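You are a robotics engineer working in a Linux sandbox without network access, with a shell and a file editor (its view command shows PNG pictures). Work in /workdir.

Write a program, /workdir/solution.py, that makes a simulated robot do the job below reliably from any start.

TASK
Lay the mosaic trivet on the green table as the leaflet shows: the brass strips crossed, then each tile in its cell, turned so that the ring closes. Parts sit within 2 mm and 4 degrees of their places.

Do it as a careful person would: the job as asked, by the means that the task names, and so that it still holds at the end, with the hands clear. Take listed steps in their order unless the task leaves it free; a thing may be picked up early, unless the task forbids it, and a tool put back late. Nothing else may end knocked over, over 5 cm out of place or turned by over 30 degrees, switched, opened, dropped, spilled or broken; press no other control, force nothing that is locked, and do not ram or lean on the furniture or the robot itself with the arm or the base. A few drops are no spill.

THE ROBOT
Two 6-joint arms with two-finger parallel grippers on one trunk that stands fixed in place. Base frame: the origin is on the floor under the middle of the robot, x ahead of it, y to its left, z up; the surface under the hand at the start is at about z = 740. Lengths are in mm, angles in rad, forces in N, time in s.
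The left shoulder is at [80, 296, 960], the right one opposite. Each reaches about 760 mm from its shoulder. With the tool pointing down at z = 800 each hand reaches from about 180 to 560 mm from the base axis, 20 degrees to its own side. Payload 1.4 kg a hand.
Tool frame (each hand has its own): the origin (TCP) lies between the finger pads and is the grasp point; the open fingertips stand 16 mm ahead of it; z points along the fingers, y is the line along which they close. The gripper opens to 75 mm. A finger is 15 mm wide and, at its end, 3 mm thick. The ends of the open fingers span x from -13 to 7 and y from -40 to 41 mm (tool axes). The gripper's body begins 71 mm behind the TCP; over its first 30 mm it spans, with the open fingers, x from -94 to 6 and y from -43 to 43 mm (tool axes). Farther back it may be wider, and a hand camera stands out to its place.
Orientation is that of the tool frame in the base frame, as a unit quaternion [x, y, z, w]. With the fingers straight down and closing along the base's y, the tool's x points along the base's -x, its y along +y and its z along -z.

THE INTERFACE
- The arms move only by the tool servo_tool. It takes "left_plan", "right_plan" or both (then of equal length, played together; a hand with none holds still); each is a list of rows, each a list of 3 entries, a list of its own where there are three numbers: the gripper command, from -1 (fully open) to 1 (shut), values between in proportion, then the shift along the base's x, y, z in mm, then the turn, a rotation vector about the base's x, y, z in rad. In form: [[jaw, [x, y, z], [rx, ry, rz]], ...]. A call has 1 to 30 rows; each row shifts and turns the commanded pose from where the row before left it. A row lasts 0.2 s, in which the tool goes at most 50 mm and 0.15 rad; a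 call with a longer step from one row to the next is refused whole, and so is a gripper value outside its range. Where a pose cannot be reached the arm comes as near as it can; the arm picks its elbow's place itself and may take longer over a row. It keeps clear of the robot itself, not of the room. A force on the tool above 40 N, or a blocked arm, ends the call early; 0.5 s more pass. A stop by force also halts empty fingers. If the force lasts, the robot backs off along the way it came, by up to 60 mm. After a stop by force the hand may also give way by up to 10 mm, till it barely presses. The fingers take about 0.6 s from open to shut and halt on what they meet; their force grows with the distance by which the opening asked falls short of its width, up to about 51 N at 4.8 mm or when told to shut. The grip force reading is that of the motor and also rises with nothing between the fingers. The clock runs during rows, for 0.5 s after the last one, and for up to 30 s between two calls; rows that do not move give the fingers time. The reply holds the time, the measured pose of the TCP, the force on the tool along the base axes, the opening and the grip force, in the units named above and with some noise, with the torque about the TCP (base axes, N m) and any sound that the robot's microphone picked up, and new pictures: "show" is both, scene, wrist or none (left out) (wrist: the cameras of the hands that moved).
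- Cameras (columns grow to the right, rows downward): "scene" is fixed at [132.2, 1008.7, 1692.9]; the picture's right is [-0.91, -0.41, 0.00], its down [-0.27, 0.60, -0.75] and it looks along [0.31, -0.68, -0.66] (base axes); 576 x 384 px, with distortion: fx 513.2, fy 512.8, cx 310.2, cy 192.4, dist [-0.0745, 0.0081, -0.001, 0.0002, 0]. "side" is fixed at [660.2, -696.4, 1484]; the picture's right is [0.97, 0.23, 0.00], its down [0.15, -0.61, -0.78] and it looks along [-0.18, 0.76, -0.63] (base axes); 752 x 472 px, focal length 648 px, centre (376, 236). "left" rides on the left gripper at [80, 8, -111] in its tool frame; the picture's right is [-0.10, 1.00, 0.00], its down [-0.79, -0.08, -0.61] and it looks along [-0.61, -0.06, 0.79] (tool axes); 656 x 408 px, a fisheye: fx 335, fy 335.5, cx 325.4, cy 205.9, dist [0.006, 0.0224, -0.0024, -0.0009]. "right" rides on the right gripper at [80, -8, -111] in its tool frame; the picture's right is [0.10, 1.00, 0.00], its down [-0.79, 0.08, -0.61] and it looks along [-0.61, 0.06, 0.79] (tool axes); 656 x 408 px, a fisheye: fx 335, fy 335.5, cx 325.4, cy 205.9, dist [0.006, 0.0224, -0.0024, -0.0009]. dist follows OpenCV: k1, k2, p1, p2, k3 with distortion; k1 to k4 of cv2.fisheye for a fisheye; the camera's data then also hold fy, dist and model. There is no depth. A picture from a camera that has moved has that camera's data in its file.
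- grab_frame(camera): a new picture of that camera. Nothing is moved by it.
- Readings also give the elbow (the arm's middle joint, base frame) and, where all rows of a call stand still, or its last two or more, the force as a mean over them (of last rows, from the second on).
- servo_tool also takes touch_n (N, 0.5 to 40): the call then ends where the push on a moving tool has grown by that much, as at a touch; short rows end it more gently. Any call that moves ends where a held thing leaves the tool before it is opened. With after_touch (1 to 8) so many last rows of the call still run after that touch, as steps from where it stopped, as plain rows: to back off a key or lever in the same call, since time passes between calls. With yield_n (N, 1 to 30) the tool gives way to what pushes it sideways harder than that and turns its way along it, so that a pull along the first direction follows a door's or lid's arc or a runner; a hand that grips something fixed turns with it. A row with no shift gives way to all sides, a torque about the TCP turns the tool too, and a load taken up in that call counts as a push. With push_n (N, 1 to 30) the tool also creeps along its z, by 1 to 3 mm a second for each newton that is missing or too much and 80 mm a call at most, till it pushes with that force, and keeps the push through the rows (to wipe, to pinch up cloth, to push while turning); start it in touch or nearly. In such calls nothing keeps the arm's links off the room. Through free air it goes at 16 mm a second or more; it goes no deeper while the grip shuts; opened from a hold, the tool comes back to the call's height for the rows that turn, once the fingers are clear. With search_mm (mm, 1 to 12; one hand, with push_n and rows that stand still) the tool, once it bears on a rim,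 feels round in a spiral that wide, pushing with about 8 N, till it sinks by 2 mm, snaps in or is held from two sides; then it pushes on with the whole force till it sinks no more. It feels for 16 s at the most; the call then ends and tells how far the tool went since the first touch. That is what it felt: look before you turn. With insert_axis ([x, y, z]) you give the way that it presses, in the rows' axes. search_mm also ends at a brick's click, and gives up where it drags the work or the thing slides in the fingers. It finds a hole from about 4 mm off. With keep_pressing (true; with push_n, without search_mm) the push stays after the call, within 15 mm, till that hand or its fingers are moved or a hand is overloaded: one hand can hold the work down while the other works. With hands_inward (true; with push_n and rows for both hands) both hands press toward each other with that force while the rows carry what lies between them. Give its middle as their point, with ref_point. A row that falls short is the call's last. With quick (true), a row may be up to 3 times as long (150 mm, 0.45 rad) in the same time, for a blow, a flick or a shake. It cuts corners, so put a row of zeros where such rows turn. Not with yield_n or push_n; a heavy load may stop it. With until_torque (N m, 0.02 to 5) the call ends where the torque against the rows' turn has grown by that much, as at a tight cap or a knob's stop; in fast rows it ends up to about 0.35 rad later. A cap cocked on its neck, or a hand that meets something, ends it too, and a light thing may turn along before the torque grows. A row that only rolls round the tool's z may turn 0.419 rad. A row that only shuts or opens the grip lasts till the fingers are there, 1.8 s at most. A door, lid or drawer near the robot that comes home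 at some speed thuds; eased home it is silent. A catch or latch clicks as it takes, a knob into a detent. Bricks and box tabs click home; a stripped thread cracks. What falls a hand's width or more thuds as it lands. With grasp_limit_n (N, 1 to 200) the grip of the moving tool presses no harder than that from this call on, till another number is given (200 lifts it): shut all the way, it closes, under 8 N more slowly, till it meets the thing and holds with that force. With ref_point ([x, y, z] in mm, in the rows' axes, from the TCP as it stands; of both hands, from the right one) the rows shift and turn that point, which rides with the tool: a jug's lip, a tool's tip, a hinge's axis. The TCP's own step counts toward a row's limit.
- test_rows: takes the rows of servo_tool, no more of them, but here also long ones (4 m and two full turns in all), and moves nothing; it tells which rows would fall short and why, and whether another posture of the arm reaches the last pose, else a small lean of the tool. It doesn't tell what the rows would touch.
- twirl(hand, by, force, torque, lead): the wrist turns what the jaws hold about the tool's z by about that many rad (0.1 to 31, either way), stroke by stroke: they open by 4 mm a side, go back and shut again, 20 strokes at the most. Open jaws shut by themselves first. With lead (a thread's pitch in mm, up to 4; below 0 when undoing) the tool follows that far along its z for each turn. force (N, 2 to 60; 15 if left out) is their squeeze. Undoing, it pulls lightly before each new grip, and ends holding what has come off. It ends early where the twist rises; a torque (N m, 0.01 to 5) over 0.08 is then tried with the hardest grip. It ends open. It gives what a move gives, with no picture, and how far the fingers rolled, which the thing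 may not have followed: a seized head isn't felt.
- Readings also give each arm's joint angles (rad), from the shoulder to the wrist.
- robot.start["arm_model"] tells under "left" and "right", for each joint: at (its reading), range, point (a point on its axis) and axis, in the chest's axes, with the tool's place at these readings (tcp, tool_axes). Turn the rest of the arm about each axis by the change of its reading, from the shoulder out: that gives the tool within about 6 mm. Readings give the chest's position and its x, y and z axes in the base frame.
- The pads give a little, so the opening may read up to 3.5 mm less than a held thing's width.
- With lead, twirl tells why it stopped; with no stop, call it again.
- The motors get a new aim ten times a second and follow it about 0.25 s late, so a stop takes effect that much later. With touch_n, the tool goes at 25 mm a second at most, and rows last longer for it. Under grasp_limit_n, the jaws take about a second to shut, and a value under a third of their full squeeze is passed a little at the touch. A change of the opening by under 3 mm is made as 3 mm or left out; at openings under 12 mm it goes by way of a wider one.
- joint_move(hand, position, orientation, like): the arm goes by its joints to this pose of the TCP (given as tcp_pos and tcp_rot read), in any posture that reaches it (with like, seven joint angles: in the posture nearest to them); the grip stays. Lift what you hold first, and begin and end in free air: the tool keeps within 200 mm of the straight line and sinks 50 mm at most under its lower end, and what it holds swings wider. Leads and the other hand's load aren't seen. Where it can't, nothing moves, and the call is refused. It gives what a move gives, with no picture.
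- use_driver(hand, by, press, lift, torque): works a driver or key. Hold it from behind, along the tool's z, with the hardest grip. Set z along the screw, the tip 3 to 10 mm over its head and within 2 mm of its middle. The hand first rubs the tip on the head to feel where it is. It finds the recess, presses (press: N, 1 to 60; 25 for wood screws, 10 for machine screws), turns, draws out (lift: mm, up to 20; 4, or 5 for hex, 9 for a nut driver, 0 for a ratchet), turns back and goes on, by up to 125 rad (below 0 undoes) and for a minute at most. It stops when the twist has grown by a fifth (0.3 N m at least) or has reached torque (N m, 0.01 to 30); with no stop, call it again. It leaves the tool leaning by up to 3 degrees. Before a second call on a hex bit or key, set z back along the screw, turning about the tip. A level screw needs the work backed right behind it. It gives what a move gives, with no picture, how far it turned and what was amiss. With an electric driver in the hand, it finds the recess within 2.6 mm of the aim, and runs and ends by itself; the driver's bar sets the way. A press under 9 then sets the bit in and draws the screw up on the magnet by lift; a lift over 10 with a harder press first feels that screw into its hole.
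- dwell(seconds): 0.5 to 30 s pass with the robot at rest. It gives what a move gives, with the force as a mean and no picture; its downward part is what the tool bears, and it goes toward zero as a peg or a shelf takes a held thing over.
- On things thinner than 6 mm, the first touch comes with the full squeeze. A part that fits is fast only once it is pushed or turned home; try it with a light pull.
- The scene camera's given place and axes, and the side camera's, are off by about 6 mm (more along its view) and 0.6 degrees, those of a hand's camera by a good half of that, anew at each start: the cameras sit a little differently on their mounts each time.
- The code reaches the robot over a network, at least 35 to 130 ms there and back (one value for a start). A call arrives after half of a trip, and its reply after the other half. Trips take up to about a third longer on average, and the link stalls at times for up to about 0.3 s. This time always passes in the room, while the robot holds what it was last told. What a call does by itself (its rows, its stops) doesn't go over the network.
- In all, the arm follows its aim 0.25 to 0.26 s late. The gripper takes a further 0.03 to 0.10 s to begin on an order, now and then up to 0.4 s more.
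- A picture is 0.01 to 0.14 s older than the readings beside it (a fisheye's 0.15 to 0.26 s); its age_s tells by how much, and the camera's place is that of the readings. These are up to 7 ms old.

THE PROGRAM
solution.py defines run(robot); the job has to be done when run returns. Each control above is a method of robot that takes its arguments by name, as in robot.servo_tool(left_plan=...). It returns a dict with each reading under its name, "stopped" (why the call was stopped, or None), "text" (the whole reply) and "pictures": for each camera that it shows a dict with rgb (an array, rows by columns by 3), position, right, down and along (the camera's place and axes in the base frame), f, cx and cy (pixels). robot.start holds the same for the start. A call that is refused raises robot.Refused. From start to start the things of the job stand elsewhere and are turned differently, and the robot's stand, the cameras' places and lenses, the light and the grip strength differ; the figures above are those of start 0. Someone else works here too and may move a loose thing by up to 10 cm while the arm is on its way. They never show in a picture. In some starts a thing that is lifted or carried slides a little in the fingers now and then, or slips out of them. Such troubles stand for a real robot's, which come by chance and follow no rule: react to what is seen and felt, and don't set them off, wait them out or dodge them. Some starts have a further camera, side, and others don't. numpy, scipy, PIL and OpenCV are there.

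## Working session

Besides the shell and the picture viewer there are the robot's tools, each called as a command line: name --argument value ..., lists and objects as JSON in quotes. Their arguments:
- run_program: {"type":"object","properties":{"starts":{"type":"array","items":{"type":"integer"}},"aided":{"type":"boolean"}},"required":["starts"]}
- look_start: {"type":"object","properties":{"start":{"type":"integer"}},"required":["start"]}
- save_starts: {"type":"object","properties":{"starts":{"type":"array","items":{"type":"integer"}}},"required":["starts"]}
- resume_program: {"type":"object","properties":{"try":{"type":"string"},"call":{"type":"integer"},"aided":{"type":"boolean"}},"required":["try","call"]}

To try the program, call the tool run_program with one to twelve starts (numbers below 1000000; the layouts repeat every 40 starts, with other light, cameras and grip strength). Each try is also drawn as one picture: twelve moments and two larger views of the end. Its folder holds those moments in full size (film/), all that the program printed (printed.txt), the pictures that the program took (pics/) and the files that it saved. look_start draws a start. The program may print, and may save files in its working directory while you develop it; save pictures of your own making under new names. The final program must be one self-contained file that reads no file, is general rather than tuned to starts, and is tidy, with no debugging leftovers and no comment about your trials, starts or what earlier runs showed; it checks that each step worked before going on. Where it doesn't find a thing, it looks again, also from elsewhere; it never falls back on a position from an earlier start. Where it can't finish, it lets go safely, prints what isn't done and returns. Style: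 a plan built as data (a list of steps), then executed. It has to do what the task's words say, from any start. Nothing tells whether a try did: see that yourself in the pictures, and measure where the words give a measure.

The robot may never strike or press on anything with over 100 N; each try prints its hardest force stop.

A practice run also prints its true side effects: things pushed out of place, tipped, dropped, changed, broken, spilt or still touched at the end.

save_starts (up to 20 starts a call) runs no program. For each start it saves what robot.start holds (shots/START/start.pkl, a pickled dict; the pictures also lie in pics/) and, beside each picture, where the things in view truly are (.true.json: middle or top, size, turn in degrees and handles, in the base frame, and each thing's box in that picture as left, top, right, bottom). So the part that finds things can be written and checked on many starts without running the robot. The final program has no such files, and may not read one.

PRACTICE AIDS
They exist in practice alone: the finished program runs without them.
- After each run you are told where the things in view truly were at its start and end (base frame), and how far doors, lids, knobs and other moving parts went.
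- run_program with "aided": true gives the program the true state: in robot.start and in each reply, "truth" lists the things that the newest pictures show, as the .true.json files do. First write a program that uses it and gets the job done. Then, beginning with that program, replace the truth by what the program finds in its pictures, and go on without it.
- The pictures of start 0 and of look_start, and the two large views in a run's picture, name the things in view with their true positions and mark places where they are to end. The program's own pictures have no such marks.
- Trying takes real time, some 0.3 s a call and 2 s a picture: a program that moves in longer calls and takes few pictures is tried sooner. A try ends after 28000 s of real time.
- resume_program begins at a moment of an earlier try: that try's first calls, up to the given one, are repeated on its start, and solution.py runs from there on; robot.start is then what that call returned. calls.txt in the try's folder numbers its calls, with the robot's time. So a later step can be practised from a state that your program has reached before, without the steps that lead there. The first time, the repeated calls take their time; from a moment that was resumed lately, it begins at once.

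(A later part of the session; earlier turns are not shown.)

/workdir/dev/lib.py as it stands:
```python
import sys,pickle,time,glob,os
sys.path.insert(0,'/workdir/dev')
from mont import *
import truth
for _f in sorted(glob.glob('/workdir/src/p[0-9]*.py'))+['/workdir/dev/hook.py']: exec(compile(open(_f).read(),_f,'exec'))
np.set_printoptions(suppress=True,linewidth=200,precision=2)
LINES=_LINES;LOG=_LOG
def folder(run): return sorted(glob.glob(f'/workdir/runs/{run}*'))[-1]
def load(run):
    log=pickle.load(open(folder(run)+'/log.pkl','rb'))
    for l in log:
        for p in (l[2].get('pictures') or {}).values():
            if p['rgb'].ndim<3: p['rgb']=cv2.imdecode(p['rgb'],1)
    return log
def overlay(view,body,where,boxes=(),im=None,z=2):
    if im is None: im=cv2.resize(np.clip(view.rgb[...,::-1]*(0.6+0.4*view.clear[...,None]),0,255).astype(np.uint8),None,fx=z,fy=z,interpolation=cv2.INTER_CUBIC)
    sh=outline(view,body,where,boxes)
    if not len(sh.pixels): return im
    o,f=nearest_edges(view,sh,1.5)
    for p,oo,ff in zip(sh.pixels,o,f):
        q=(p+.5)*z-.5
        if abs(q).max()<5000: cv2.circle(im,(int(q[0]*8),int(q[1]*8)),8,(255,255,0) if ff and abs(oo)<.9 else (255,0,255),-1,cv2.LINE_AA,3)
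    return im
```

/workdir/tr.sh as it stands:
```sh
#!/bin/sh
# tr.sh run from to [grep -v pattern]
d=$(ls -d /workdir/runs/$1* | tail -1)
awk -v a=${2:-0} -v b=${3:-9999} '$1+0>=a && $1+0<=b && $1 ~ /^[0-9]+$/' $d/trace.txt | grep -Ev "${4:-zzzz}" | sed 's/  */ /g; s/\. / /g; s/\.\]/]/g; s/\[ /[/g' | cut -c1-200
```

```bash
cd /workdir; ./tr.sh 040_start21 140 157 'errors|strip\?' | cut -c1-190; echo; ./tr.sh 040_start21 222 254 'frame sup|errors|strip\?|glide' | cut -c1-190; echo;  ./tr.sh 040_start22 270 287 'errors|strip\?' | cut -c1-190
```

```text
140 glide [3 -11 -12 6 8 -3] [4.1 2.9 7.9] [0 -6 -4 -3 2 2]
140 went lead [1.5 -0 4.6] [1.3 0 5.1] [0.2 -1 0.1] [-1 -1] 49.0
144 frame sup 0.97 vis 0.75 chi 0.6
144 SEAT sup 0.73 vis 0.86 [0.8 0.6 -0.1] [-0.2 0 0.2] [0.9 0.7 0.2]
144 STEP purple tile
144 move purple tile right cost 8.7 True lean 35 back 0 twist 0 from [400 175] to [427 -37]
147 part sup 0.78 vis 1.00 [-7.2 -5.6 5.4] [0.3 0.6 0.3]
149 glide [-2 -3 -12 -9 1 1] [5.1 4.3 6.6] [0 -3 -2 -2 1 1]
150 part sup 0.07 vis 0.91 [2.9 -1.9 -1.1] [-1.2 -0.5 -0.8]
150 align [4 -5.7 7.8 -0.2]
151 glide [-1 -16 11 -25 -3 -1] [3.6 3.9 7.5] [1 -1 5 3 1 0]
151 align [3.9 -4.1 7.7 0 ]
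152 glide [-1 -9 -4 -1 -3 -2] [2.2 2.5 6.5] [2 5 1 12 1 1]
152 align [2.5 -2.5 6.6 0.1]
153 glide [-2 -6 -10 0 -5 4] [2.5 2.9 6.4] [2 7 2 13 2 1]
153 align [2.8 -2.8 6.5 -0.2]
154 glide [-2 -8 -6 -1 -4 1] [2.5 2.5 6.4] [2 8 4 12 3 0]
154 align [2.5 -2.8 6.5 -0 ]
155 glide [-2 -11 3 -9 -6 2] [2.2 2.2 6.1] [3 10 5 13 4 0]
155 align [2.2 -2.5 6.3 -0.1]
156 glide [-1 -7 -6 -3 -3 4] [2.1 2.9 5.9] [3 11 5 14 5 -0]
156 TROUBLE the hand doesn't get to its place 

225 held sup 0.77 vis 0.81 [2 -0.6 -0.6] [-0.4 -0.5 -0.5]
227 align [-2 -3.5 -6.1 0.2]
228 align [-0.4 0.2 0.9 0 ]
229 went lead [4.2 -4.1 4.6] [3.5 -3.4 8.8] [-4.8 -4.9 -0 ] [-1 1] 48.8
230 went lead [1.5 -0.7 8.2] [1.3 -0.6 9.1] [-1.1 -1 -0.2] [-1 1] 48.8
233 held sup 0.71 vis 0.84 [1.9 -0.2 -0.7] [-0.1 -0.2 -0.3]
235 align [-0.7 0.4 -1.8 0 ]
236 went lead [3.8 -5.3 5.9] [3.1 -4.6 10.1] [-4.8 -4.9 0 ] [-1 1] 48.8
237 went lead [2.2 -1.8 7 ] [2 -1.7 8 ] [-1.3 -1 -0.2] [-1 1] 48.8
240 held sup 0.71 vis 0.84 [0.4 -0 -0.2] [0 -0 0]
242 align [2.4 -1.9 1.1 -0.1]
243 align [0.7 0.2 -1.4 0.2]
244 went lead [4.4 -6.3 8.9] [3.6 -5.6 13.1] [-4.9 -5 -0 ] [-1 1] 48.8
247 held sup 0.72 vis 0.82 [-1.4 0.1 0.5] [0 0.1 0 ]
249 align [0 0 0 0.1]
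250 went lead [4.5 -3.4 7.1] [3.7 -2.7 11.3] [-4.9 -4.8 -0.1] [-1 1] 48.8
251 went lead [3.5 -1.4 7.8] [3.4 -1.3 8.7] [-1.2 -0.9 -0.1] [-1 1] 48.8
253 TROUBLE the teal tile doesn't go in 

270 glide [-0 -13 -6 2 -2 2] [3.3 2.5 7 ] [0 -5 3 -3 -2 3]
270 went lead [0.6 -0.2 3.4] [0.5 -0.3 4 ] [0.7 -0.8 -0.1] [-1 -1] 49.0
274 frame sup 0.91 vis 0.64 chi 0.6
274 SEAT sup 0.81 vis 0.80 [-0.1 -0.5 -0.2] [0.2 0.2 -0.2] [0.6 0.2 0.4]
274 STEP yellow tile
274 move yellow tile left cost 16.8 False lean 41 back 19 twist 0 from [669 44] to [305 60]
278 part sup 0.82 vis 1.00 [-0.2 0.3 -0.4] [-1.1 -2.6 0.8]
280 glide [-1 -7 -7 -10 1 -6] [5.1 -1.2 8 ] [1 -2 -3 0 3 2]
280 align [5.4 -1.2 9.3 -0.1]
281 glide [-1 -9 -2 -17 10 -3] [5.8 -0.5 8.5] [2 2 1 6 2 6]
281 align [6.1 -0.4 8.8 0.3]
282 glide [-0 -5 -14 -1 3 1] [5 -1.7 8.7] [2 5 1 12 -2 7]
282 align [5.2 -1.7 8.9 0.2]
283 glide [2 -8 -3 -11 14 -3] [4.5 -0.9 7.9] [2 7 5 12 -2 6]
283 align [4.8 -0.8 8.2 0.3]
284 glide [2 -5 -14 4 9 -6] [3.7 -1.1 7.9] [2 8 6 14 -5 7]
284 align [3.9 -1 8.1 -0 ]
285 glide [1 -4 -10 -11 15 -5] [5.8 -0.5 7.7] [2 9 8 13 -7 8]
285 align [6.2 -0.3 8 0.3]
286 glide [-0 -9 -1 -16 9 -3] [5.3 -0.9 8.1] [2 10 10 15 -9 9]
286 TROUBLE the hand doesn't get to its place 
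```

```bash
cd /workdir; cat dev/pics2.py; ls runs/040_start21/pics | head -80 | tr '\n' ' '
```

```text
"usage: pics2.py run:call ... [z=1] [c=3] [crop=..] [raw]"
import sys,pickle,glob,cv2,numpy as np
sys.path.insert(0,'/workdir/dev')
from mont import mont
o=dict(a.split('=') for a in sys.argv[1:] if '=' in a);z=float(o.get('z',.8));ims=[];L=[];C={}
for a in [a for a in sys.argv[1:] if ':' in a]:
    run,ns=a.split(':')
    if run not in C:
        d=sorted(glob.glob(f'/workdir/runs/{run}'.replace('s','_start',1) if False else '/workdir/runs/'+run.replace('s','_start')))[-1];C[run]=pickle.load(open(d+'/log.pkl','rb')),pickle.load(open(d+'/fits.pkl','rb'))
    log,F=C[run];I=[i for i,l in enumerate(log) if l[2]['pictures']]
    for n in ns.split(','):
      n=min(I,key=lambda i:abs(i-int(n)))
      for c,p in log[n][2]['pictures'].items():
        im=cv2.resize(cv2.imdecode(p['rgb'],1)[...,::-1],None,fx=z,fy=z,interpolation=cv2.INTER_CUBIC if z>1 else cv2.INTER_AREA)
        for k,name,px,ok in F:
            if k==n and 'raw' not in sys.argv:
                for q,g in zip((px+.5)*z-.5,ok):
                    if abs(q).max()<5000: cv2.circle(im,(int(q[0]*8),int(q[1]*8)),7,(255,255,0) if g else (255,0,255),-1,cv2.LINE_AA,3)
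        im=np.ascontiguousarray(im[::-1,::-1])
        if 'crop' in o:
            x0,y0,x1,y1=[int(float(v)*z) for v in o['crop'].split(',')];im=im[y0:y1,x0:x1]
        ims.append(im);L.append(f'{run}:{n}')
mont(ims,int(o.get('c',3)),'/workdir/view/a.png',1,L)
000_left.json 000_left.png 000_right.json 000_right.png 000_scene.json 000_scene.png 000_side.json 000_side.png 005_left.json 005_left.png 005_right.json 005_right.png 007_left.json 007_left.png 007_right.json 007_right.png 010_left.json 010_left.png 010_right.json 010_right.png 013_left.json 013_left.png 013_right.json 013_right.png 015_left.json 015_left.png 015_right.json 015_right.png 018_left.json 018_left.png 018_right.json 018_right.png 021_left.json 021_left.png 021_right.json 021_right.png 023_left.json 023_left.png 023_right.json 023_right.png 026_left.json 026_left.png 026_right.json 026_right.png 030_left.json 030_left.png 036_right.json 036_right.png 041_right.json 041_right.png 048_right.json 048_right.png 050_right.json 050_right.png 062_right.json 062_right.png 064_right.json 064_right.png 068_right.json 068_right.png 073_right.json 073_right.png 080_right.json 080_right.png 082_right.json 082_right.png 094_right.json 094_right.png 097_right.json 097_right.png 101_right.json 101_right.png 105_right.json 105_right.png 111_right.json 111_right.png 114_right.json 114_right.png 124_right.json 124_right.png 
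```

```bash
cd /workdir; python dev/pics2.py 040s21:147,150,232,253 040s22:278 040s23:349 z=0.9 c=2
```

```text
(no output)
```

View /workdir/view/a.png

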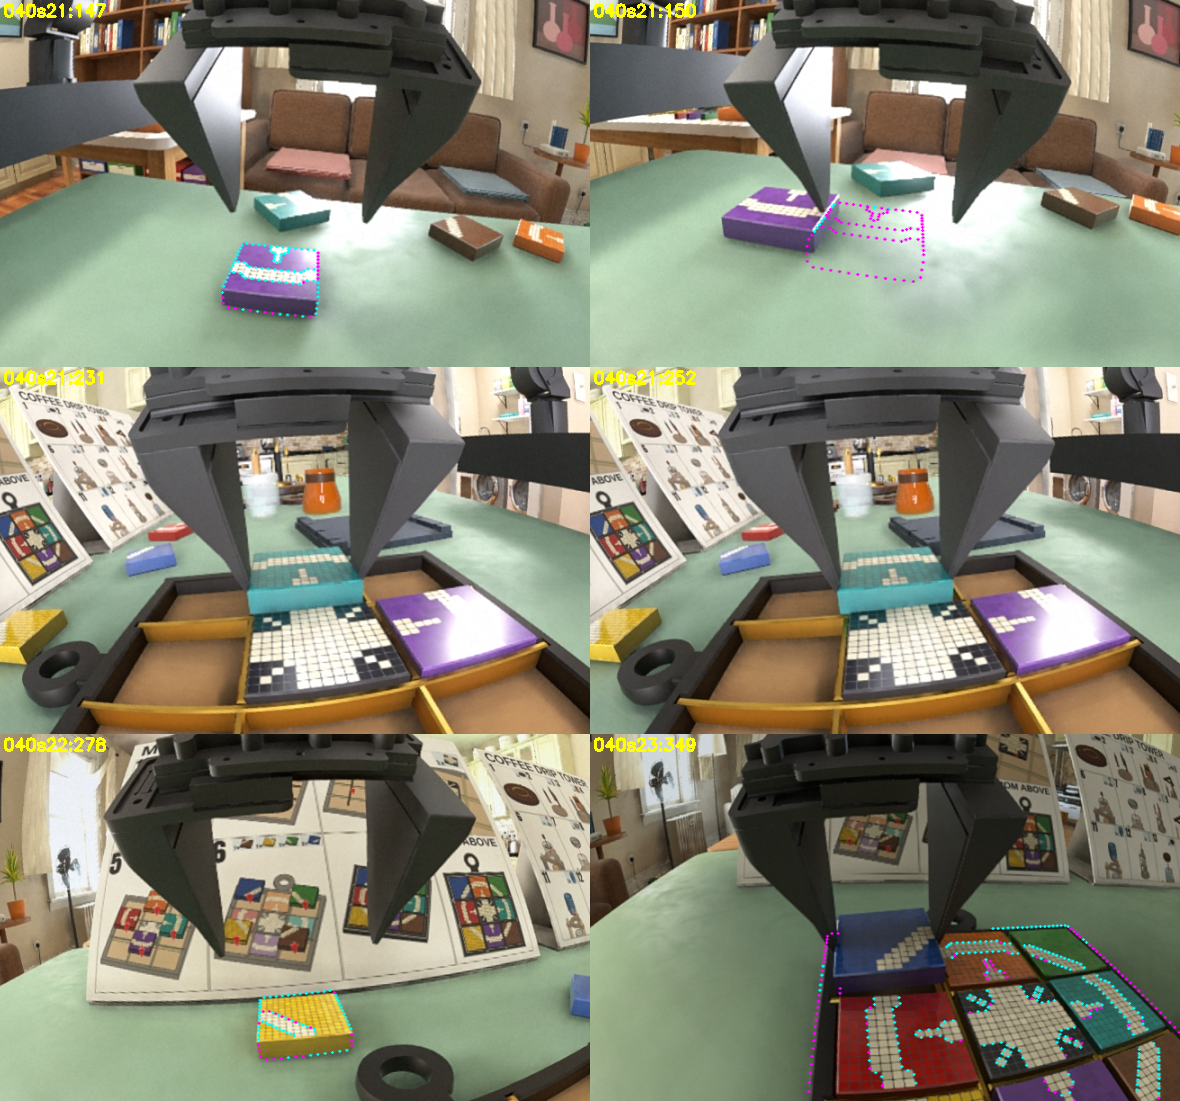

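```bash
cd /workdir; ./tr.sh 040_start21 210 231 'frame sup|errors|strip\?' | cut -c1-190; echo; ./tr.sh 040_start21 254 300 'frame sup|errors|strip\?|glide|tiles' | cut -c1-190; cd dev; cat t51.py; cat t45.py; python t45.py 040
```

```text
212 SEAT sup 0.88 vis 0.84 [0.4 0.4 0 ] [0.1 0.1 -0 ] [0.4 0.4 0.1]
212 STEP teal tile
212 move teal tile left cost 11.7 True lean 34 back 12 twist 0 from [388 283] to [480 -92]
216 part sup 0.84 vis 1.00 [5.2 -5.6 -0.8] [-1.3 -1 -0.3]
218 glide [7 6 3 1 2 6] [-2.5 -1.6 -2.2] [-1 -1 -0 0 0 -1]
219 part sup 0.73 vis 1.00 [-1.6 0.6 0.9] [0.4 0.2 0.8]
219 align [-1.4 0.1 -2.3 -0.9]
220 glide [3 3 -4 1 -1 3] [1 -1.5 -0.1] [-5 -4 -2 -0 -1 -4]
220 align [-0.2 -1.9 -0.1 -0 ]
221 width 48.8
225 held sup 0.77 vis 0.81 [2 -0.6 -0.6] [-0.4 -0.5 -0.5]
226 glide [1 7 6 3 6 6] [-2.9 2.3 -6.3] [-3 -3 -0 -0 -0 -3]
227 align [-2 -3.5 -6.1 0.2]
228 glide [-0 -1 -3 5 2 -0] [0.2 0.4 0.9] [-4 -6 -3 -2 -4 -6]
228 align [-0.4 0.2 0.9 0 ]
229 glide [0 -1 -2 -6 0 0] [1.5 -1.4 1.8] [-3 -6 -2 -3 -4 -6]
229 went lead [4.2 -4.1 4.6] [3.5 -3.4 8.8] [-4.8 -4.9 -0 ] [-1 1] 48.8
230 glide [-1 -18 -4 -2 -6 -2] [4 -3.2 11.7] [-3 -6 -2 -3 -4 -6]
230 went lead [1.5 -0.7 8.2] [1.3 -0.6 9.1] [-1.1 -1 -0.2] [-1 1] 48.8

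281 frame 6 [481.5 -39.2 752 ] -0.11719589562695829 [59.3 -0.3 -2.6 -2.8]
281 strips []
281 move teal tile right cost 7.0 True lean 12 back 0 twist 0 from [273 -121] to [481 -93]
285 part sup 0.75 vis 1.00 [-5.5 2.1 0.1] [0.5 -2 -0.4]
288 part sup 0.70 vis 1.00 [-0.3 0.1 -0.3] [-0.1 0.8 -0.2]
288 align [-0.6 -0.9 0.9 0.5]
289 width 49.0
292 held sup 0.75 vis 0.77 [1.7 0 1.8] [-0.7 -1.5 -0 ]
294 align [-4.3 -1.3 -4.6 -0.2]
295 align [-1.2 1.6 -3.2 0.1]
296 went lead [-1.4 2.8 5.3] [-0.8 2.1 9 ] [4.5 4 -0 ] [1 -1] 49.0
297 went lead [1.8 -1.2 3.2] [1.9 -1.2 3.4] [0.5 -0 -0.1] [1 -1] 49.0
from lib import *
import re
num=lambda s:[np.array(g.split(),float) for g in re.findall(r'\[([^\[\]]*)\]',s)]
R=[]
for d in sorted(sum((glob.glob('../runs/%s_*'%p) for p in sys.argv[1:]),[])):
    if not os.path.exists(d+'/fitargs.pkl'): continue
    T=[l for l in open(d+'/trace.txt').read().split('\n') if 'glide' not in l and 'frame sup' not in l]
    FA=[f for f in pickle.load(open(d+'/fitargs.pkl','rb')) if f['by'][0]=='sight_held' and f['kind'][0]=='tile']
    for i,(a,b,c) in enumerate(zip(T,T[1:],T[2:])):
        if 'went lead' in a and 'went lead' in b:
            w=num(b); n=int(b.split()[0])
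            if np.count_nonzero(w[3])<2: continue
            f=[f for f in FA if f['origin'][0]<n][-1]
            tool=f['eye']@inverse(f['origin'][2]); tips=np.array([(x,y,16) for x in (6.3,-5.3) for y in (-25,25)])
            depth=lambda p:6.5-apply(inverse(p)@tool,tips)[:,2].min()
            j=max(k for k in range(i) if 'width' in T[k]); al=num(T[j-1])[0][2]
            bad=any('TROUBLE' in x for x in T[i+2:i+7])
            R.append((d[8:],n,f['origin'][1][0],f['kind'][1],bad,[w[1][2],depth(f['best'][0]),depth(f['expected']),al,lean_of(tool)]))
A=np.array([r[5] for r in R]); bad=np.array([r[4] for r in R])
print(len(A),'z, depth seen, depth expected, align z, lean')
print(np.percentile(A[~bad],[5,25,50,75,95],axis=0)); print(np.corrcoef(A.T)[:2])
for r in R:
    if r[4] or r[5][0]>7: print(r[:5],np.array(r[5]).round(1))
for k in sorted({(r[0],r[2]) for r in R}):
    B=np.array([r[5] for r in R if (r[0],r[2])==k]); print(k,len(B),B.mean(0).round(1),(B[:,0]-B[:,1]).round(0))
import re,glob,numpy as np
rows=[]
num=lambda s:[np.array(g.split(),float) for g in re.findall(r'\[([^\[\]]*)\]',s)]
import sys
for run in sorted(sum((glob.glob('../runs/%s_*'%p) for p in sys.argv[1:]),[])):
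    try: lines=open(run+'/trace.txt').read().split('\n')
    except: continue
    cur=None
    for l in lines:
        if ' move ' in l or 'STEP' in l:
            if cur and cur['went']: rows.append(cur)
            cur=dict(run=run[8:],n=l.split()[0],name=l.split()[2],went=[],seat=[],tr=0,lean=re.search(r'lean (\S+)',l).group(1),back=re.search(r'back (\S+)',l).group(1)) if ' move ' in l and 'tile' in l and 'True' in l else None
        elif cur is not None:
            if 'SEAT' in l: cur['seat'].append(num(l)[2].max())
            if 'TROUBLE' in l: cur['tr']=l
            if 'went lead' in l: cur['went'].append(num(l))
    if cur and cur['went']: rows.append(cur)
z=np.array([c['went'][-1][1][2] for c in rows]); print(len(z),np.histogram(z,np.arange(-1,9))[0])
for c in rows:
    w=c['went'][-1]
    if w[1][2]>4.6 or c['tr'] or len(c['went'])>2 or len(c['seat'])>1: print(c['run'],c['n'],c['name'],c['lean'],c['back'],len(c['went']),w[1],w[2],w[3],[float(x) for x in c['seat']],c['tr'])
56 [ 0  0  4 18 12 13  5  2  0]
040_start18 237 orange 20 0 2 [ 1.2 -0.4  2.5] [ 0.6 -0.9 -0.2] [-1. -1.] [3.0, 0.3] 0
040_start18 273 brown 10 0 2 [-0.6 -0.3  4.9] [ 0.8 -0.3  0.1] [-1. -1.] [0.7] 0
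040_start19 246 red 28 0 2 [ 1.5 -0.6  4.9] [ 0.9  0.1 -0. ] [ 1. -1.] [1.0] 0
040_start19 337 yellow 10 0 2 [-0.1  2.8  5. ] [ 0.1 -0.7  0. ] [-1.  1.] [1.1] 0
040_start20 367 yellow 10 0 2 [1.3 1.3 4.7] [-0.8 -0.6  0. ] [-1.  1.] [1.4] 0
040_start20 388 green 28 0 2 [ 0.7 -1.1  6.6] [-0.  -0.6 -0. ] [-1. -1.] [0.6] 0
040_start21 125 black 28 0 2 [1.3 0.  5.1] [ 0.2 -1.   0.1] [-1. -1.] [0.9] 0
040_start21 212 teal 34 12 7 [ 3.4 -1.3  8.7] [-1.2 -0.9 -0.1] [-1.  1.] [] 253 TROUBLE the teal tile doesn't go in 
040_start22 153 purple 10 0 2 [-0.7 -1.4  4.9] [ 0.1 -0.7 -0.1] [-1. -1.] [0.3] 0
040_start22 171 teal 28 0 4 [-0.5 -1.1  3.2] [-1.1 -0.5 -0.4] [-1.  1.] [0.7] 0
040_start22 214 red 10 0 2 [-0.3 -1.   5.5] [-0.7 -0.8 -0.2] [-1.  1.] [4.5, 0.6] 0
040_start22 237 orange 29 0 2 [0.3 0.3 5.3] [ 0.6 -1.1  0.3] [-1. -1.] [1.2] 0
040_start23 207 red 28 0 2 [1.8 0.6 6. ] [0.6 0.1 0.1] [ 1. -1.] [1.5] 0
040_start23 227 orange 27 0 2 [-0.3 -0.3  5.7] [ 1.1 -1.1 -0.1] [-1. -1.] [2.1] 0
040_start23 335 blue 20 0 1 [ 2.1 -1.5  8.7] [-4.4 -4.7  0.2] [-1.  1.] [] 352 TROUBLE stopped in row 15 (left hand): the force on the tool passed its limit at 40 N (the readings are from after the stop); the commanded pose is now the measured one 
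```

```bash
cd /workdir/dev; python t51.py 040; cd ..; python dev/pics2.py 040s21:225,227,231 z=2.2 c=1 crop=170,150,500,330
```

```text
58 z, depth seen, depth expected, align z, lean
[[ 1.82  4.08  3.93 -1.52 13.7 ]
 [ 2.5   4.78  4.75 -0.8  14.95]
 [ 3.4   5.95  5.32 -0.1  24.37]
 [ 4.5   6.76  6.    0.5  31.57]
 [ 6.72  8.59  7.15  1.3  33.32]]
[[ 1.    0.18  0.42 -0.53  0.41]
 [ 0.18  1.    0.42 -0.34  0.04]]
('040_start21', 230, 'l', 'teal', False) [ 9.1  4.8  5.4 -0.1 39.3]
('040_start21', 237, 'l', 'teal', False) [ 8.   3.8  4.8 -0.1 35.7]
('040_start21', 251, 'l', 'teal', True) [ 8.7  4.4  3.8 -0.1 39.8]
('040_start22', 186, 'l', 'teal', False) [ 7.2  4.8  5.   0.4 33.4]
('040_start18', 'l') 2 [ 2.8  5.5  5.4 -0.2 19.5] [-2. -3.]
('040_start18', 'r') 7 [ 3.   5.7  5.   0.2 25.1] [-2. -2. -3. -2. -4. -3. -3.]
('040_start19', 'r') 9 [ 3.2  5.8  5.4 -0.1 22.8] [-2. -2. -2. -2. -3. -3. -3. -3. -4.]
('040_start20', 'l') 5 [ 3.1  5.7  5.4  0.1 25.1] [-2. -2. -2. -3. -3.]
('040_start20', 'r') 4 [ 4.1  6.   5.5 -0.2 23.4] [-2. -2. -2. -2.]
('040_start21', 'l') 5 [ 5.9  4.8  4.7  0.1 32.1] [ 4.  4.  4. -4. -3.]
('040_start21', 'r') 7 [ 3.7  6.2  5.4 -0.1 21.6] [-2. -3. -3. -2. -2. -3. -3.]
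('040_start22', 'l') 7 [ 4.6  6.1  5.7 -0.6 24.7] [-2. -2.  2. -2. -1. -3. -2.]
('040_start22', 'r') 3 [ 3.2  5.9  5.5 -0.2 18.6] [-2. -3. -3.]
('040_start23', 'l') 5 [ 3.5  8.8  5.5  0.  26.4] [ -2.  -4. -15.  -3.  -3.]
('040_start23', 'r') 4 [ 4.2  6.3  5.4 -0.3 21.6] [-2. -2. -3. -2.]
```

View /workdir/view/a.png

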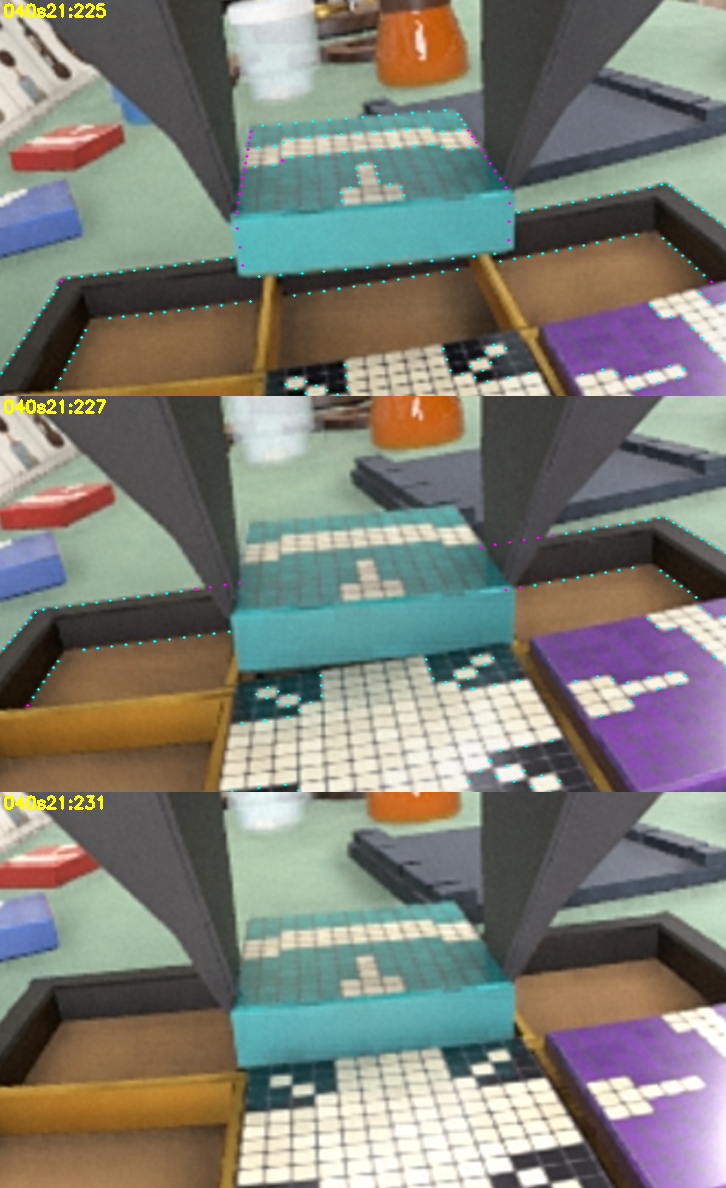

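```bash
cd /workdir; ./tr.sh 040_start20 422 446 'glide' | cut -c1-190; cat dev/hook.py | head -120; ls dev | tr '\n' ' '
```

```text
444 frame sup 1.00 vis 1.00 chi 68.6
444 frame sup 1.00 vis 1.00 chi 117.7
444 frame 0 [349.5 404.6 752 ] 2.1455233337339155 [0 0 0 0]
444 TROUBLE the frame wasn't found 


# ======================= development hook
import pickle as _pickle, traceback as _tb, time as _time, os as _os
np.set_printoptions(suppress=True, linewidth=200, precision=1)
_LOG, _LINES, _SHOW, _FITS = [], [], None, []
def dbg(*a, level=1):
    line = "%3d " % (len(_LOG) - 1) + " ".join(str(x) for x in a)
    _LINES.append(line)
    if level == 0: print(line)
def dbg_step(a, b, axes=None):
    s = world_step(a, b)
    R = (a if axes is None else axes)[:3, :3]
    return "%s %s" % ((s[:3] @ R).round(1), np.degrees(s[3:] @ R).round(1))
def dbg_world(w):
    dbg("strips", [t.pose[:3, 3].round().tolist() for t in w.strips])
    dbg("tiles", {c: t.pose[:3, 3].round().tolist() if t.pose is not None else None for c, t in w.tiles.items()})
    dbg("errors", [(a.errors * np.r_[[1000] * 6, 1, 1, 1]).round() for a in w.arms.values()])
def show(view, body, seen, boxes, name):
    shape = outline(view, body, seen.pose, boxes)
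    if len(shape.pixels):
        o, f = nearest_edges(view, shape, 1.5)
        _FITS.append((len(_LOG) - 1, name, shape.pixels.astype(np.float32), f & (np.abs(o) < .9)))
def shot(job, arm):
    r = job.motion.play({arm: []}, rest=1, show="both")
    if "truth" not in r: return
    T = r["truth"]; T = T["things"] if isinstance(T, dict) else T
    mid = (arm.tool @ arm.grip)[:3, 3]
    s = min((t for t in T if "strip" in t["name"]), key=lambda t: np.linalg.norm(np.array(t["centre"]) - mid))
    t = max((t for t in T if "tile" in t["name"]), key=lambda t: t["centre"][0])
    dbg("model", mid.round(), "slope %.0f" % np.degrees(np.arcsin(-(arm.tool @ arm.grip)[2, 0])), "lean %.0f" % lean_of(arm.tool), "true", s["centre"], s["yaw"], s["tilt"], s["foot_top_z"], "tile", t["centre"], t["yaw"], "w", arm.width, level=0)
class _Logged:
    def __init__(s, robot):
        s.robot, s.start, s.Refused = robot, robot.start, robot.Refused
        s.note("start", {}, robot.start)
    def note(s, name, k, r):
        r = dict(r)
        r["pictures"] = {c: {**p, "rgb": cv2.imencode(".png", np.asarray(p["rgb"]), [cv2.IMWRITE_PNG_COMPRESSION, 1])[1]} for c, p in (r.get("pictures") or {}).items()}
        _LOG.append((name, k, r))
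    def __getattr__(s, name):
        def call(**k):
            r = getattr(s.robot, name)(**k)
            for p in (r.get("pictures") or {}).values(): p["_n"] = len(_LOG)
            s.note(name, k, r)
            if r.get("stopped"): dbg("STOPPED", r["stopped"][:150], level=0)
            for key in r:
                if "sound" in key or "heard" in key: dbg("SOUND", r[key], level=0)
            return r
        return call
_run = run
def run(robot):
    t0 = _time.process_time()
    try:
        _run(_Logged(robot))
    except Exception:
        print(_tb.format_exc()[-700:]); _LINES.append(_tb.format_exc())
    finally:
        print("calls", len(_LOG), "pictures", sum(len(l[2]["pictures"]) for l in _LOG), "cpu %.0f" % (_time.process_time() - t0))
        open("trace.txt", "w").write("\n".join(_LINES) + "\n")
        _pickle.dump(_LOG, open("log.pkl", "wb")); _pickle.dump(_FITS, open("fits.pkl", "wb")); _pickle.dump(_FITARGS, open("fitargs.pkl", "wb"))
_FITARGS = []
def dbg_fit(view, body, expected, covariance, boxes, best):
    import sys as _s
    kind = ("frame", [(getattr(p, "colour", None), p.seat) for p in body.parts]) if isinstance(body, Frame) else ("tile", body.colour) if isinstance(body, Tile) else ("strip", None) if isinstance(body, Strip) else None
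    f = _s._getframe(2); names = [f.f_code.co_name, f.f_back and f.f_back.f_code.co_name]
    if kind and getattr(view, "origin", None): _FITARGS.append(dict(origin=view.origin, eye=view.eye.copy(), kind=kind, expected=expected, cov=covariance, boxes=list(boxes), by=names, best=tuple(best)))
_view0 = Arm.view
def _view(self, picture, joints):
    v = _view0(self, picture, joints); v.origin = (picture.get("_n"), self.hand, self.mount, self.width); return v
Arm.view = _view
base.py bench.py cal.pkl cal2.pkl cam.py ed.py ex1.py ex10.py ex11.py ex12.py ex13.py ex2.py ex20.py ex21.py ex3.py ex4.py ex5.py ex6.py ex7.py ex8.py ex9.py exr.py fing.pkl fing.py fing2.py fit0.py fit1.pkl fit1.py forces.py gaps.py hook.py lagdata.py lay.py lib.py mkres.py mont.py pics.py pics2.py poses005.pkl relief.py replay.py sv.py t.py t10.py t11.py t12.py t13.py t14.py t15.py t16.py t17.py t18.py t2.py t20.py t21.py t22.py t23.py t24.py t25.py t26.py t27.py t28.py t3.py t30.py t31.py t32.py t33.py t34.py t35.py t36.py t4.py t40.py t41.py t42.py t43.py t44.py t45.py t46.py t47.py t48.py t49.py t5.py t50.py t51.py t6.py t7.py t8.py t9.py top.py truth.py v1.py v2.py world.py 
```

```bash
cd /workdir; cat dev/lib.py dev/replay.py; cat src/p2_vision.py; python dev/pics2.py 040s20:426,428,430,433,435,437,440,442,444 z=0.45 c=4 raw
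```

```text
import sys,pickle,time,glob,os
sys.path.insert(0,'/workdir/dev')
from mont import *
import truth
for _f in sorted(glob.glob('/workdir/src/p[0-9]*.py'))+['/workdir/dev/hook.py']: exec(compile(open(_f).read(),_f,'exec'))
np.set_printoptions(suppress=True,linewidth=200,precision=2)
LINES=_LINES;LOG=_LOG
def folder(run): return sorted(glob.glob(f'/workdir/runs/{run}*'))[-1]
def load(run):
    log=pickle.load(open(folder(run)+'/log.pkl','rb'))
    for l in log:
        for p in (l[2].get('pictures') or {}).values():
            if p['rgb'].ndim<3: p['rgb']=cv2.imdecode(p['rgb'],1)
    return log
def overlay(view,body,where,boxes=(),im=None,z=2):
    if im is None: im=cv2.resize(np.clip(view.rgb[...,::-1]*(0.6+0.4*view.clear[...,None]),0,255).astype(np.uint8),None,fx=z,fy=z,interpolation=cv2.INTER_CUBIC)
    sh=outline(view,body,where,boxes)
    if not len(sh.pixels): return im
    o,f=nearest_edges(view,sh,1.5)
    for p,oo,ff in zip(sh.pixels,o,f):
        q=(p+.5)*z-.5
        if abs(q).max()<5000: cv2.circle(im,(int(q[0]*8),int(q[1]*8)),8,(255,255,0) if ff and abs(oo)<.9 else (255,0,255),-1,cv2.LINE_AA,3)
    return im
from lib import *
class End(Exception): pass
class Replay:
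    Refused=type('Refused',(Exception,),{})
    def __init__(s,log,upto=10**9): s.log=log;s.start=log[0][2];s.i=0;s.upto=min(upto,len(log)-1);LOG[:]=[0]
    def __getattr__(s,name):
        def call(**k):
            if s.i>=s.upto: raise End
            s.i+=1;LOG.append(0);return s.log[s.i][2]
        return call

# ---------------------------------------------------------------------------- pictures

def sample(image, pixels):
    """Bilinear values of an image at an array of pixel positions."""
    flat = pixels.reshape(-1, pixels.shape[-2], 2).astype(np.float32)
    values = cv2.remap(image, flat, None, cv2.INTER_LINEAR, borderMode=cv2.BORDER_CONSTANT)
    return values.reshape(pixels.shape[:-1] + image.shape[2:])


def chroma(colours):
    logs = np.log(np.asarray(colours, np.float32) + 15)
    return logs - logs.mean(-1, keepdims=True)


class View:
    """A picture from a hand's fisheye camera, with the camera's pose and its colours evened out."""

    def __init__(self, picture, eye):
        self.eye = eye
        self.focal = np.array([picture["f"], picture["fy"]])
        self.centre = np.array([picture["cx"], picture["cy"]])
        self.lens = np.r_[np.asarray(picture["dist"], float)[::-1], 1.0]
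        rgb = np.asarray(picture["rgb"], np.float32)
        self.rgb = rgb * (TABLE_COLOUR / self.table_colour(rgb)).astype(np.float32)
        self.clear = np.zeros(rgb.shape[:2], np.float32)
        self.clear[2:-2, 2:-2] = 1
        self.glare = cv2.erode((rgb.min(2) > 235).astype(np.float32), np.ones((5, 5)))

    @staticmethod
    def table_colour(rgb):
        pixels = rgb[::4, ::4].reshape(-1, 3)
        red, green, blue = pixels.T
        table = ((green > 1.03 * red) & (green < 1.35 * red) & (green > 1.05 * blue)
                 & (green < 1.5 * blue) & (green > 75) & (green < 235))
        return np.median(pixels[table], 0) if table.sum() > 150 else TABLE_COLOUR

    def pixels(self, local):
        """Where points given in the camera's axes appear."""
        radius = np.hypot(local[..., 0], local[..., 1]) + 1e-9
        angle = np.minimum(np.arctan2(radius, local[..., 2]), 1.5)
        scale = angle * np.polyval(self.lens, angle * angle) / radius
        return local[..., :2] * scale[..., None] * self.focal + self.centre

    def project(self, points):
        return self.pixels(apply(inverse(self.eye), points))

    def mask_hand(self, mount, width):
        covered = np.zeros(self.clear.shape, np.uint8)
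        for hull in Fingers(width).hulls():
            between = (hull[:, None] + hull[None]).reshape(-1, 3) / 2
            corners = np.round(self.pixels(apply(inverse(mount), between))).astype(np.int32)
            cv2.fillConvexPoly(covered, cv2.convexHull(corners), 1)
        self.clear[cv2.dilate(covered, np.ones((7, 7), np.uint8)) > 0] = 0

    @lru_cache(maxsize=36)
    def look(self, name, blur=0.0):
        """An image that is higher where the picture has the named look, in units of a clear step."""
        return cv2.GaussianBlur(self.look(name), (0, 0), blur) if blur else self.sharp_look(name).astype(np.float32)

    def sharp_look(self, name):
        if name == "dark":
            return -np.log(self.rgb.max(2) + 25) / 0.35
        if name == "iron":
            # Sheen makes the frame's top as light as the shaded table, but not as green.
            return 0.3 * self.look("dark") - np.log(self.rgb + 25) @ (-5, 10, -5)
        if name == "white":
            return np.log(self.rgb.min(2) + 25) / 0.35
        if name == "grey":
            return -np.ptp(self.rgb, axis=2) / 20
        if name == "brass":
            red, green, blue = np.moveaxis(chroma(self.rgb), 2, 0)
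            return (np.minimum(red, green) - blue) / 0.25
        if name == "glinting brass":
            glints = cv2.morphologyEx(np.log(self.rgb.mean(2) + 25), cv2.MORPH_TOPHAT, np.ones((7, 7)))
            return self.look("brass") + np.clip(glints - 0.05, 0, 0.4) / 0.14
        return -np.linalg.norm(chroma(self.rgb) - chroma(TILES[name][2]), axis=2) / 0.2

    def steps(self, looks, pixels, normals, blur):
        """How much more the inner side of each edge point has its look than the outer, from -1 to 1."""
        reach = normals * (0.7 + blur)
        result = np.zeros(pixels.shape[:-1])
        for name in np.unique(looks):
            mine = looks == name
            image, at = self.look(name, blur), pixels[..., mine, :]
            result[..., mine] = sample(image, at + reach[mine]) - sample(image, at - reach[mine])
        return np.tanh(result) * (sample(self.clear, pixels + reach) * sample(self.clear, pixels - reach) > 0.99)


# ---------------------------------------------------------------------------- fitting

# A fitted pose, what the picture tells about it (an inverse covariance), the share of the
# visible outline that was met by edges, and the share of the outline that was visible.
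Fit = namedtuple("Fit", "pose information support visible")
Outline = namedtuple("Outline", "edges pixels normals slopes")


def outline(view, body, where, boxes):
    """The body's edges as they would appear, with each point's motion across its edge."""
    local = inverse(view.eye) @ where
    edges = body.edges(inverse(local)[:3, 3])
    edges = chosen(edges, ~hidden_by(boxes, view.eye[:3, 3], apply(where, edges.points)))
    pixels = view.pixels(apply(local, edges.points))
    motion = np.stack([view.pixels(apply(local, edges.points + 0.1 * axis)) - pixels
                       for axis in np.eye(3)], 2) / 0.1
    normals = unit(np.einsum("nij,nj->ni", motion, edges.along))[:, ::-1] * (1, -1)
    across = np.einsum("ni,nij->nj", normals, motion)
    side = np.where((across * edges.inward).sum(1) < 0, -1.0, 1.0)[:, None]
    across *= side
    return Outline(edges, pixels, normals * side, np.c_[across, np.cross(edges.points, across)])


def search(view, body, where, covariance, boxes, random):
    """The pose near the given one whose outline best parts the looks, found from coarse to fine."""
    edges, pixels, normals, slopes = outline(view, body, where, boxes)
    size = np.array(view.clear.shape[::-1])
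    near = np.flatnonzero((np.abs(pixels - size / 2) < size / 2 + 30).all(1))
    if len(near) < 6:
        return where
    near = near[::1 + len(near) // 160]
    edges, normals, slopes = chosen(edges, near), normals[near], slopes[near]
    metric = slopes.T @ slopes / len(near)
    wander = np.sqrt(np.trace(metric @ covariance))
    blurs = [blur for blur in (4.0, 2.0, 1.0) if blur < wander / 2] or [1.0]
    prior = np.linalg.inv(covariance)
    local = inverse(view.eye) @ where
    steps = random.normal(size=(int(np.clip(80 * wander, 200, 1200)), 6)) @ np.linalg.cholesky(covariance).T
    steps[0] = 0
    for blur, stride in product(blurs, (1.0, 0.5)):
        turns = local[:3, :3] @ Rotation.from_rotvec(steps[:, 3:]).as_matrix()
        points = edges.points @ turns.transpose(0, 2, 1) + apply(local, steps[:, :3])[:, None]
        score = view.steps(edges.looks, view.pixels(points), normals, blur) @ edges.weights
        score = score / edges.weights.sum() - 0.004 * np.einsum("ki,ij,kj->k", steps, prior, steps)
        best = steps[np.argsort(-score)[:10]]
        scatter = np.linalg.cholesky(np.linalg.inv(4 * prior + metric / (0.6 * blur * stride) ** 2))
        steps = np.vstack([best, np.repeat(best, 20, 0) + random.normal(size=(200, 6)) @ scatter.T])
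    return stepped(where, best[0])


def nearest_edges(view, shape, reach):
    """For each outline point: how far inward the picture's edge lies, and whether there is one."""
    offsets = np.arange(-reach - 2.5, reach + 2.6, 0.5)
    line = shape.pixels[:, None] + offsets[:, None] * shape.normals[:, None]
    along = shape.normals[:, None, ::-1] * (1, -1)
    profile = np.mean([sample(view.rgb, line + side * along) for side in (-1, 0, 1)], 0)
    slope = ndimage.gaussian_filter1d(profile, 1.3, axis=1, order=1)
    strength = np.sqrt(slope ** 2 @ (0.3, 0.5, 0.2))[:, 4:-4]
    offsets, line = offsets[5:-5], line[:, 5:-5]
    before, peak, after = strength[:, :-2], strength[:, 1:-1], strength[:, 2:]
    agrees = view.steps(shape.edges.looks, line.swapaxes(0, 1), shape.normals, 0.5).T
    merit = ((peak >= before) & (peak > after) & (peak > 1.5) & (agrees > 0.05)) * (
        np.sqrt(peak) * (0.3 + agrees) * np.exp(-0.5 * (offsets / reach) ** 2))
    at = np.arange(len(merit)), merit.argmax(1)
    bend = np.minimum(before[at] - 2 * peak[at] + after[at], -1e-6)
    return offsets[at[1]] + np.clip(0.25 * (before[at] - after[at]) / bend, -0.5, 0.5), merit[at] > 0


def refined(view, body, where, expected, covariance, boxes):
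    """The fit that the nearest edges lead to from the given pose."""
    prior = np.linalg.inv(covariance)
    for reach in (3.0, 2.0, 1.5, 1.5):
        shape = outline(view, body, where, boxes)
        visible = (sample(view.clear, shape.pixels[None])[0] > 0.99) if len(shape.pixels) else np.zeros(0)
        if visible.sum() < 6:
            return Fit(expected, np.zeros((6, 6)), 0.0, 0.0)
        offsets, found = nearest_edges(view, shape, reach)
        # Blur widens whatever is bright, so each look gets an unknown common offset.
        widening = shape.edges.looks[:, None] == np.unique(shape.edges.looks)
        slopes = np.c_[shape.slopes, widening]
        weights = shape.edges.weights * found / 0.3 ** 2 / max(1.0, found.sum() / 40)
        stiffness = np.eye(slopes.shape[1]) / 0.3 ** 2
        stiffness[:6, :6] = prior
        pull = np.r_[prior @ step_between(where, expected), np.zeros(widening.shape[1])]
        errors = offsets
        for _ in range(4):
            weighted = slopes.T * weights / (1 + (errors / (0.35 * reach)) ** 2)
            normal = weighted @ slopes + stiffness
            step = np.linalg.solve(normal, weighted @ offsets + pull)
            errors = offsets - slopes @ step
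        where = stepped(where, step[:6])
    information = np.linalg.inv(np.linalg.inv(normal)[:6, :6]) - prior
    whole = len(body.edges(apply(inverse(where), view.eye[:3, 3])).points)
    met = found & (np.abs(errors) < 0.8)
    counted = visible & (met | (sample(view.glare, shape.pixels[None])[0] < 0.5))
    groups = counted & (np.abs(shape.edges.along[:, :2].T) > 0.7)
    overall = met[counted].sum() / max(counted.sum(), 1)
    weakest = min([overall] + [met[group].mean() for group in groups if group.sum() >= 12])
    return Fit(where, information, (overall + weakest) / 2, counted.sum() / whole)


def fit(view, body, expected, covariance, boxes=()):
    """Fit a body's pose to a picture, given where it is expected and how surely."""
    best = Fit(expected, np.zeros((6, 6)), 0.0, 0.0)
    for seed in range(3):
        where = search(view, body, expected, covariance, boxes, np.random.default_rng(seed))
        seen = refined(view, body, where, expected, covariance, boxes)
        best = max(best, seen, key=lambda other: other.support * other.visible ** 0.3)
        if not 0.35 < best.support < 0.93:
            break
    dbg_fit(view, body, expected, covariance, boxes, best)  #D
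    return best
```

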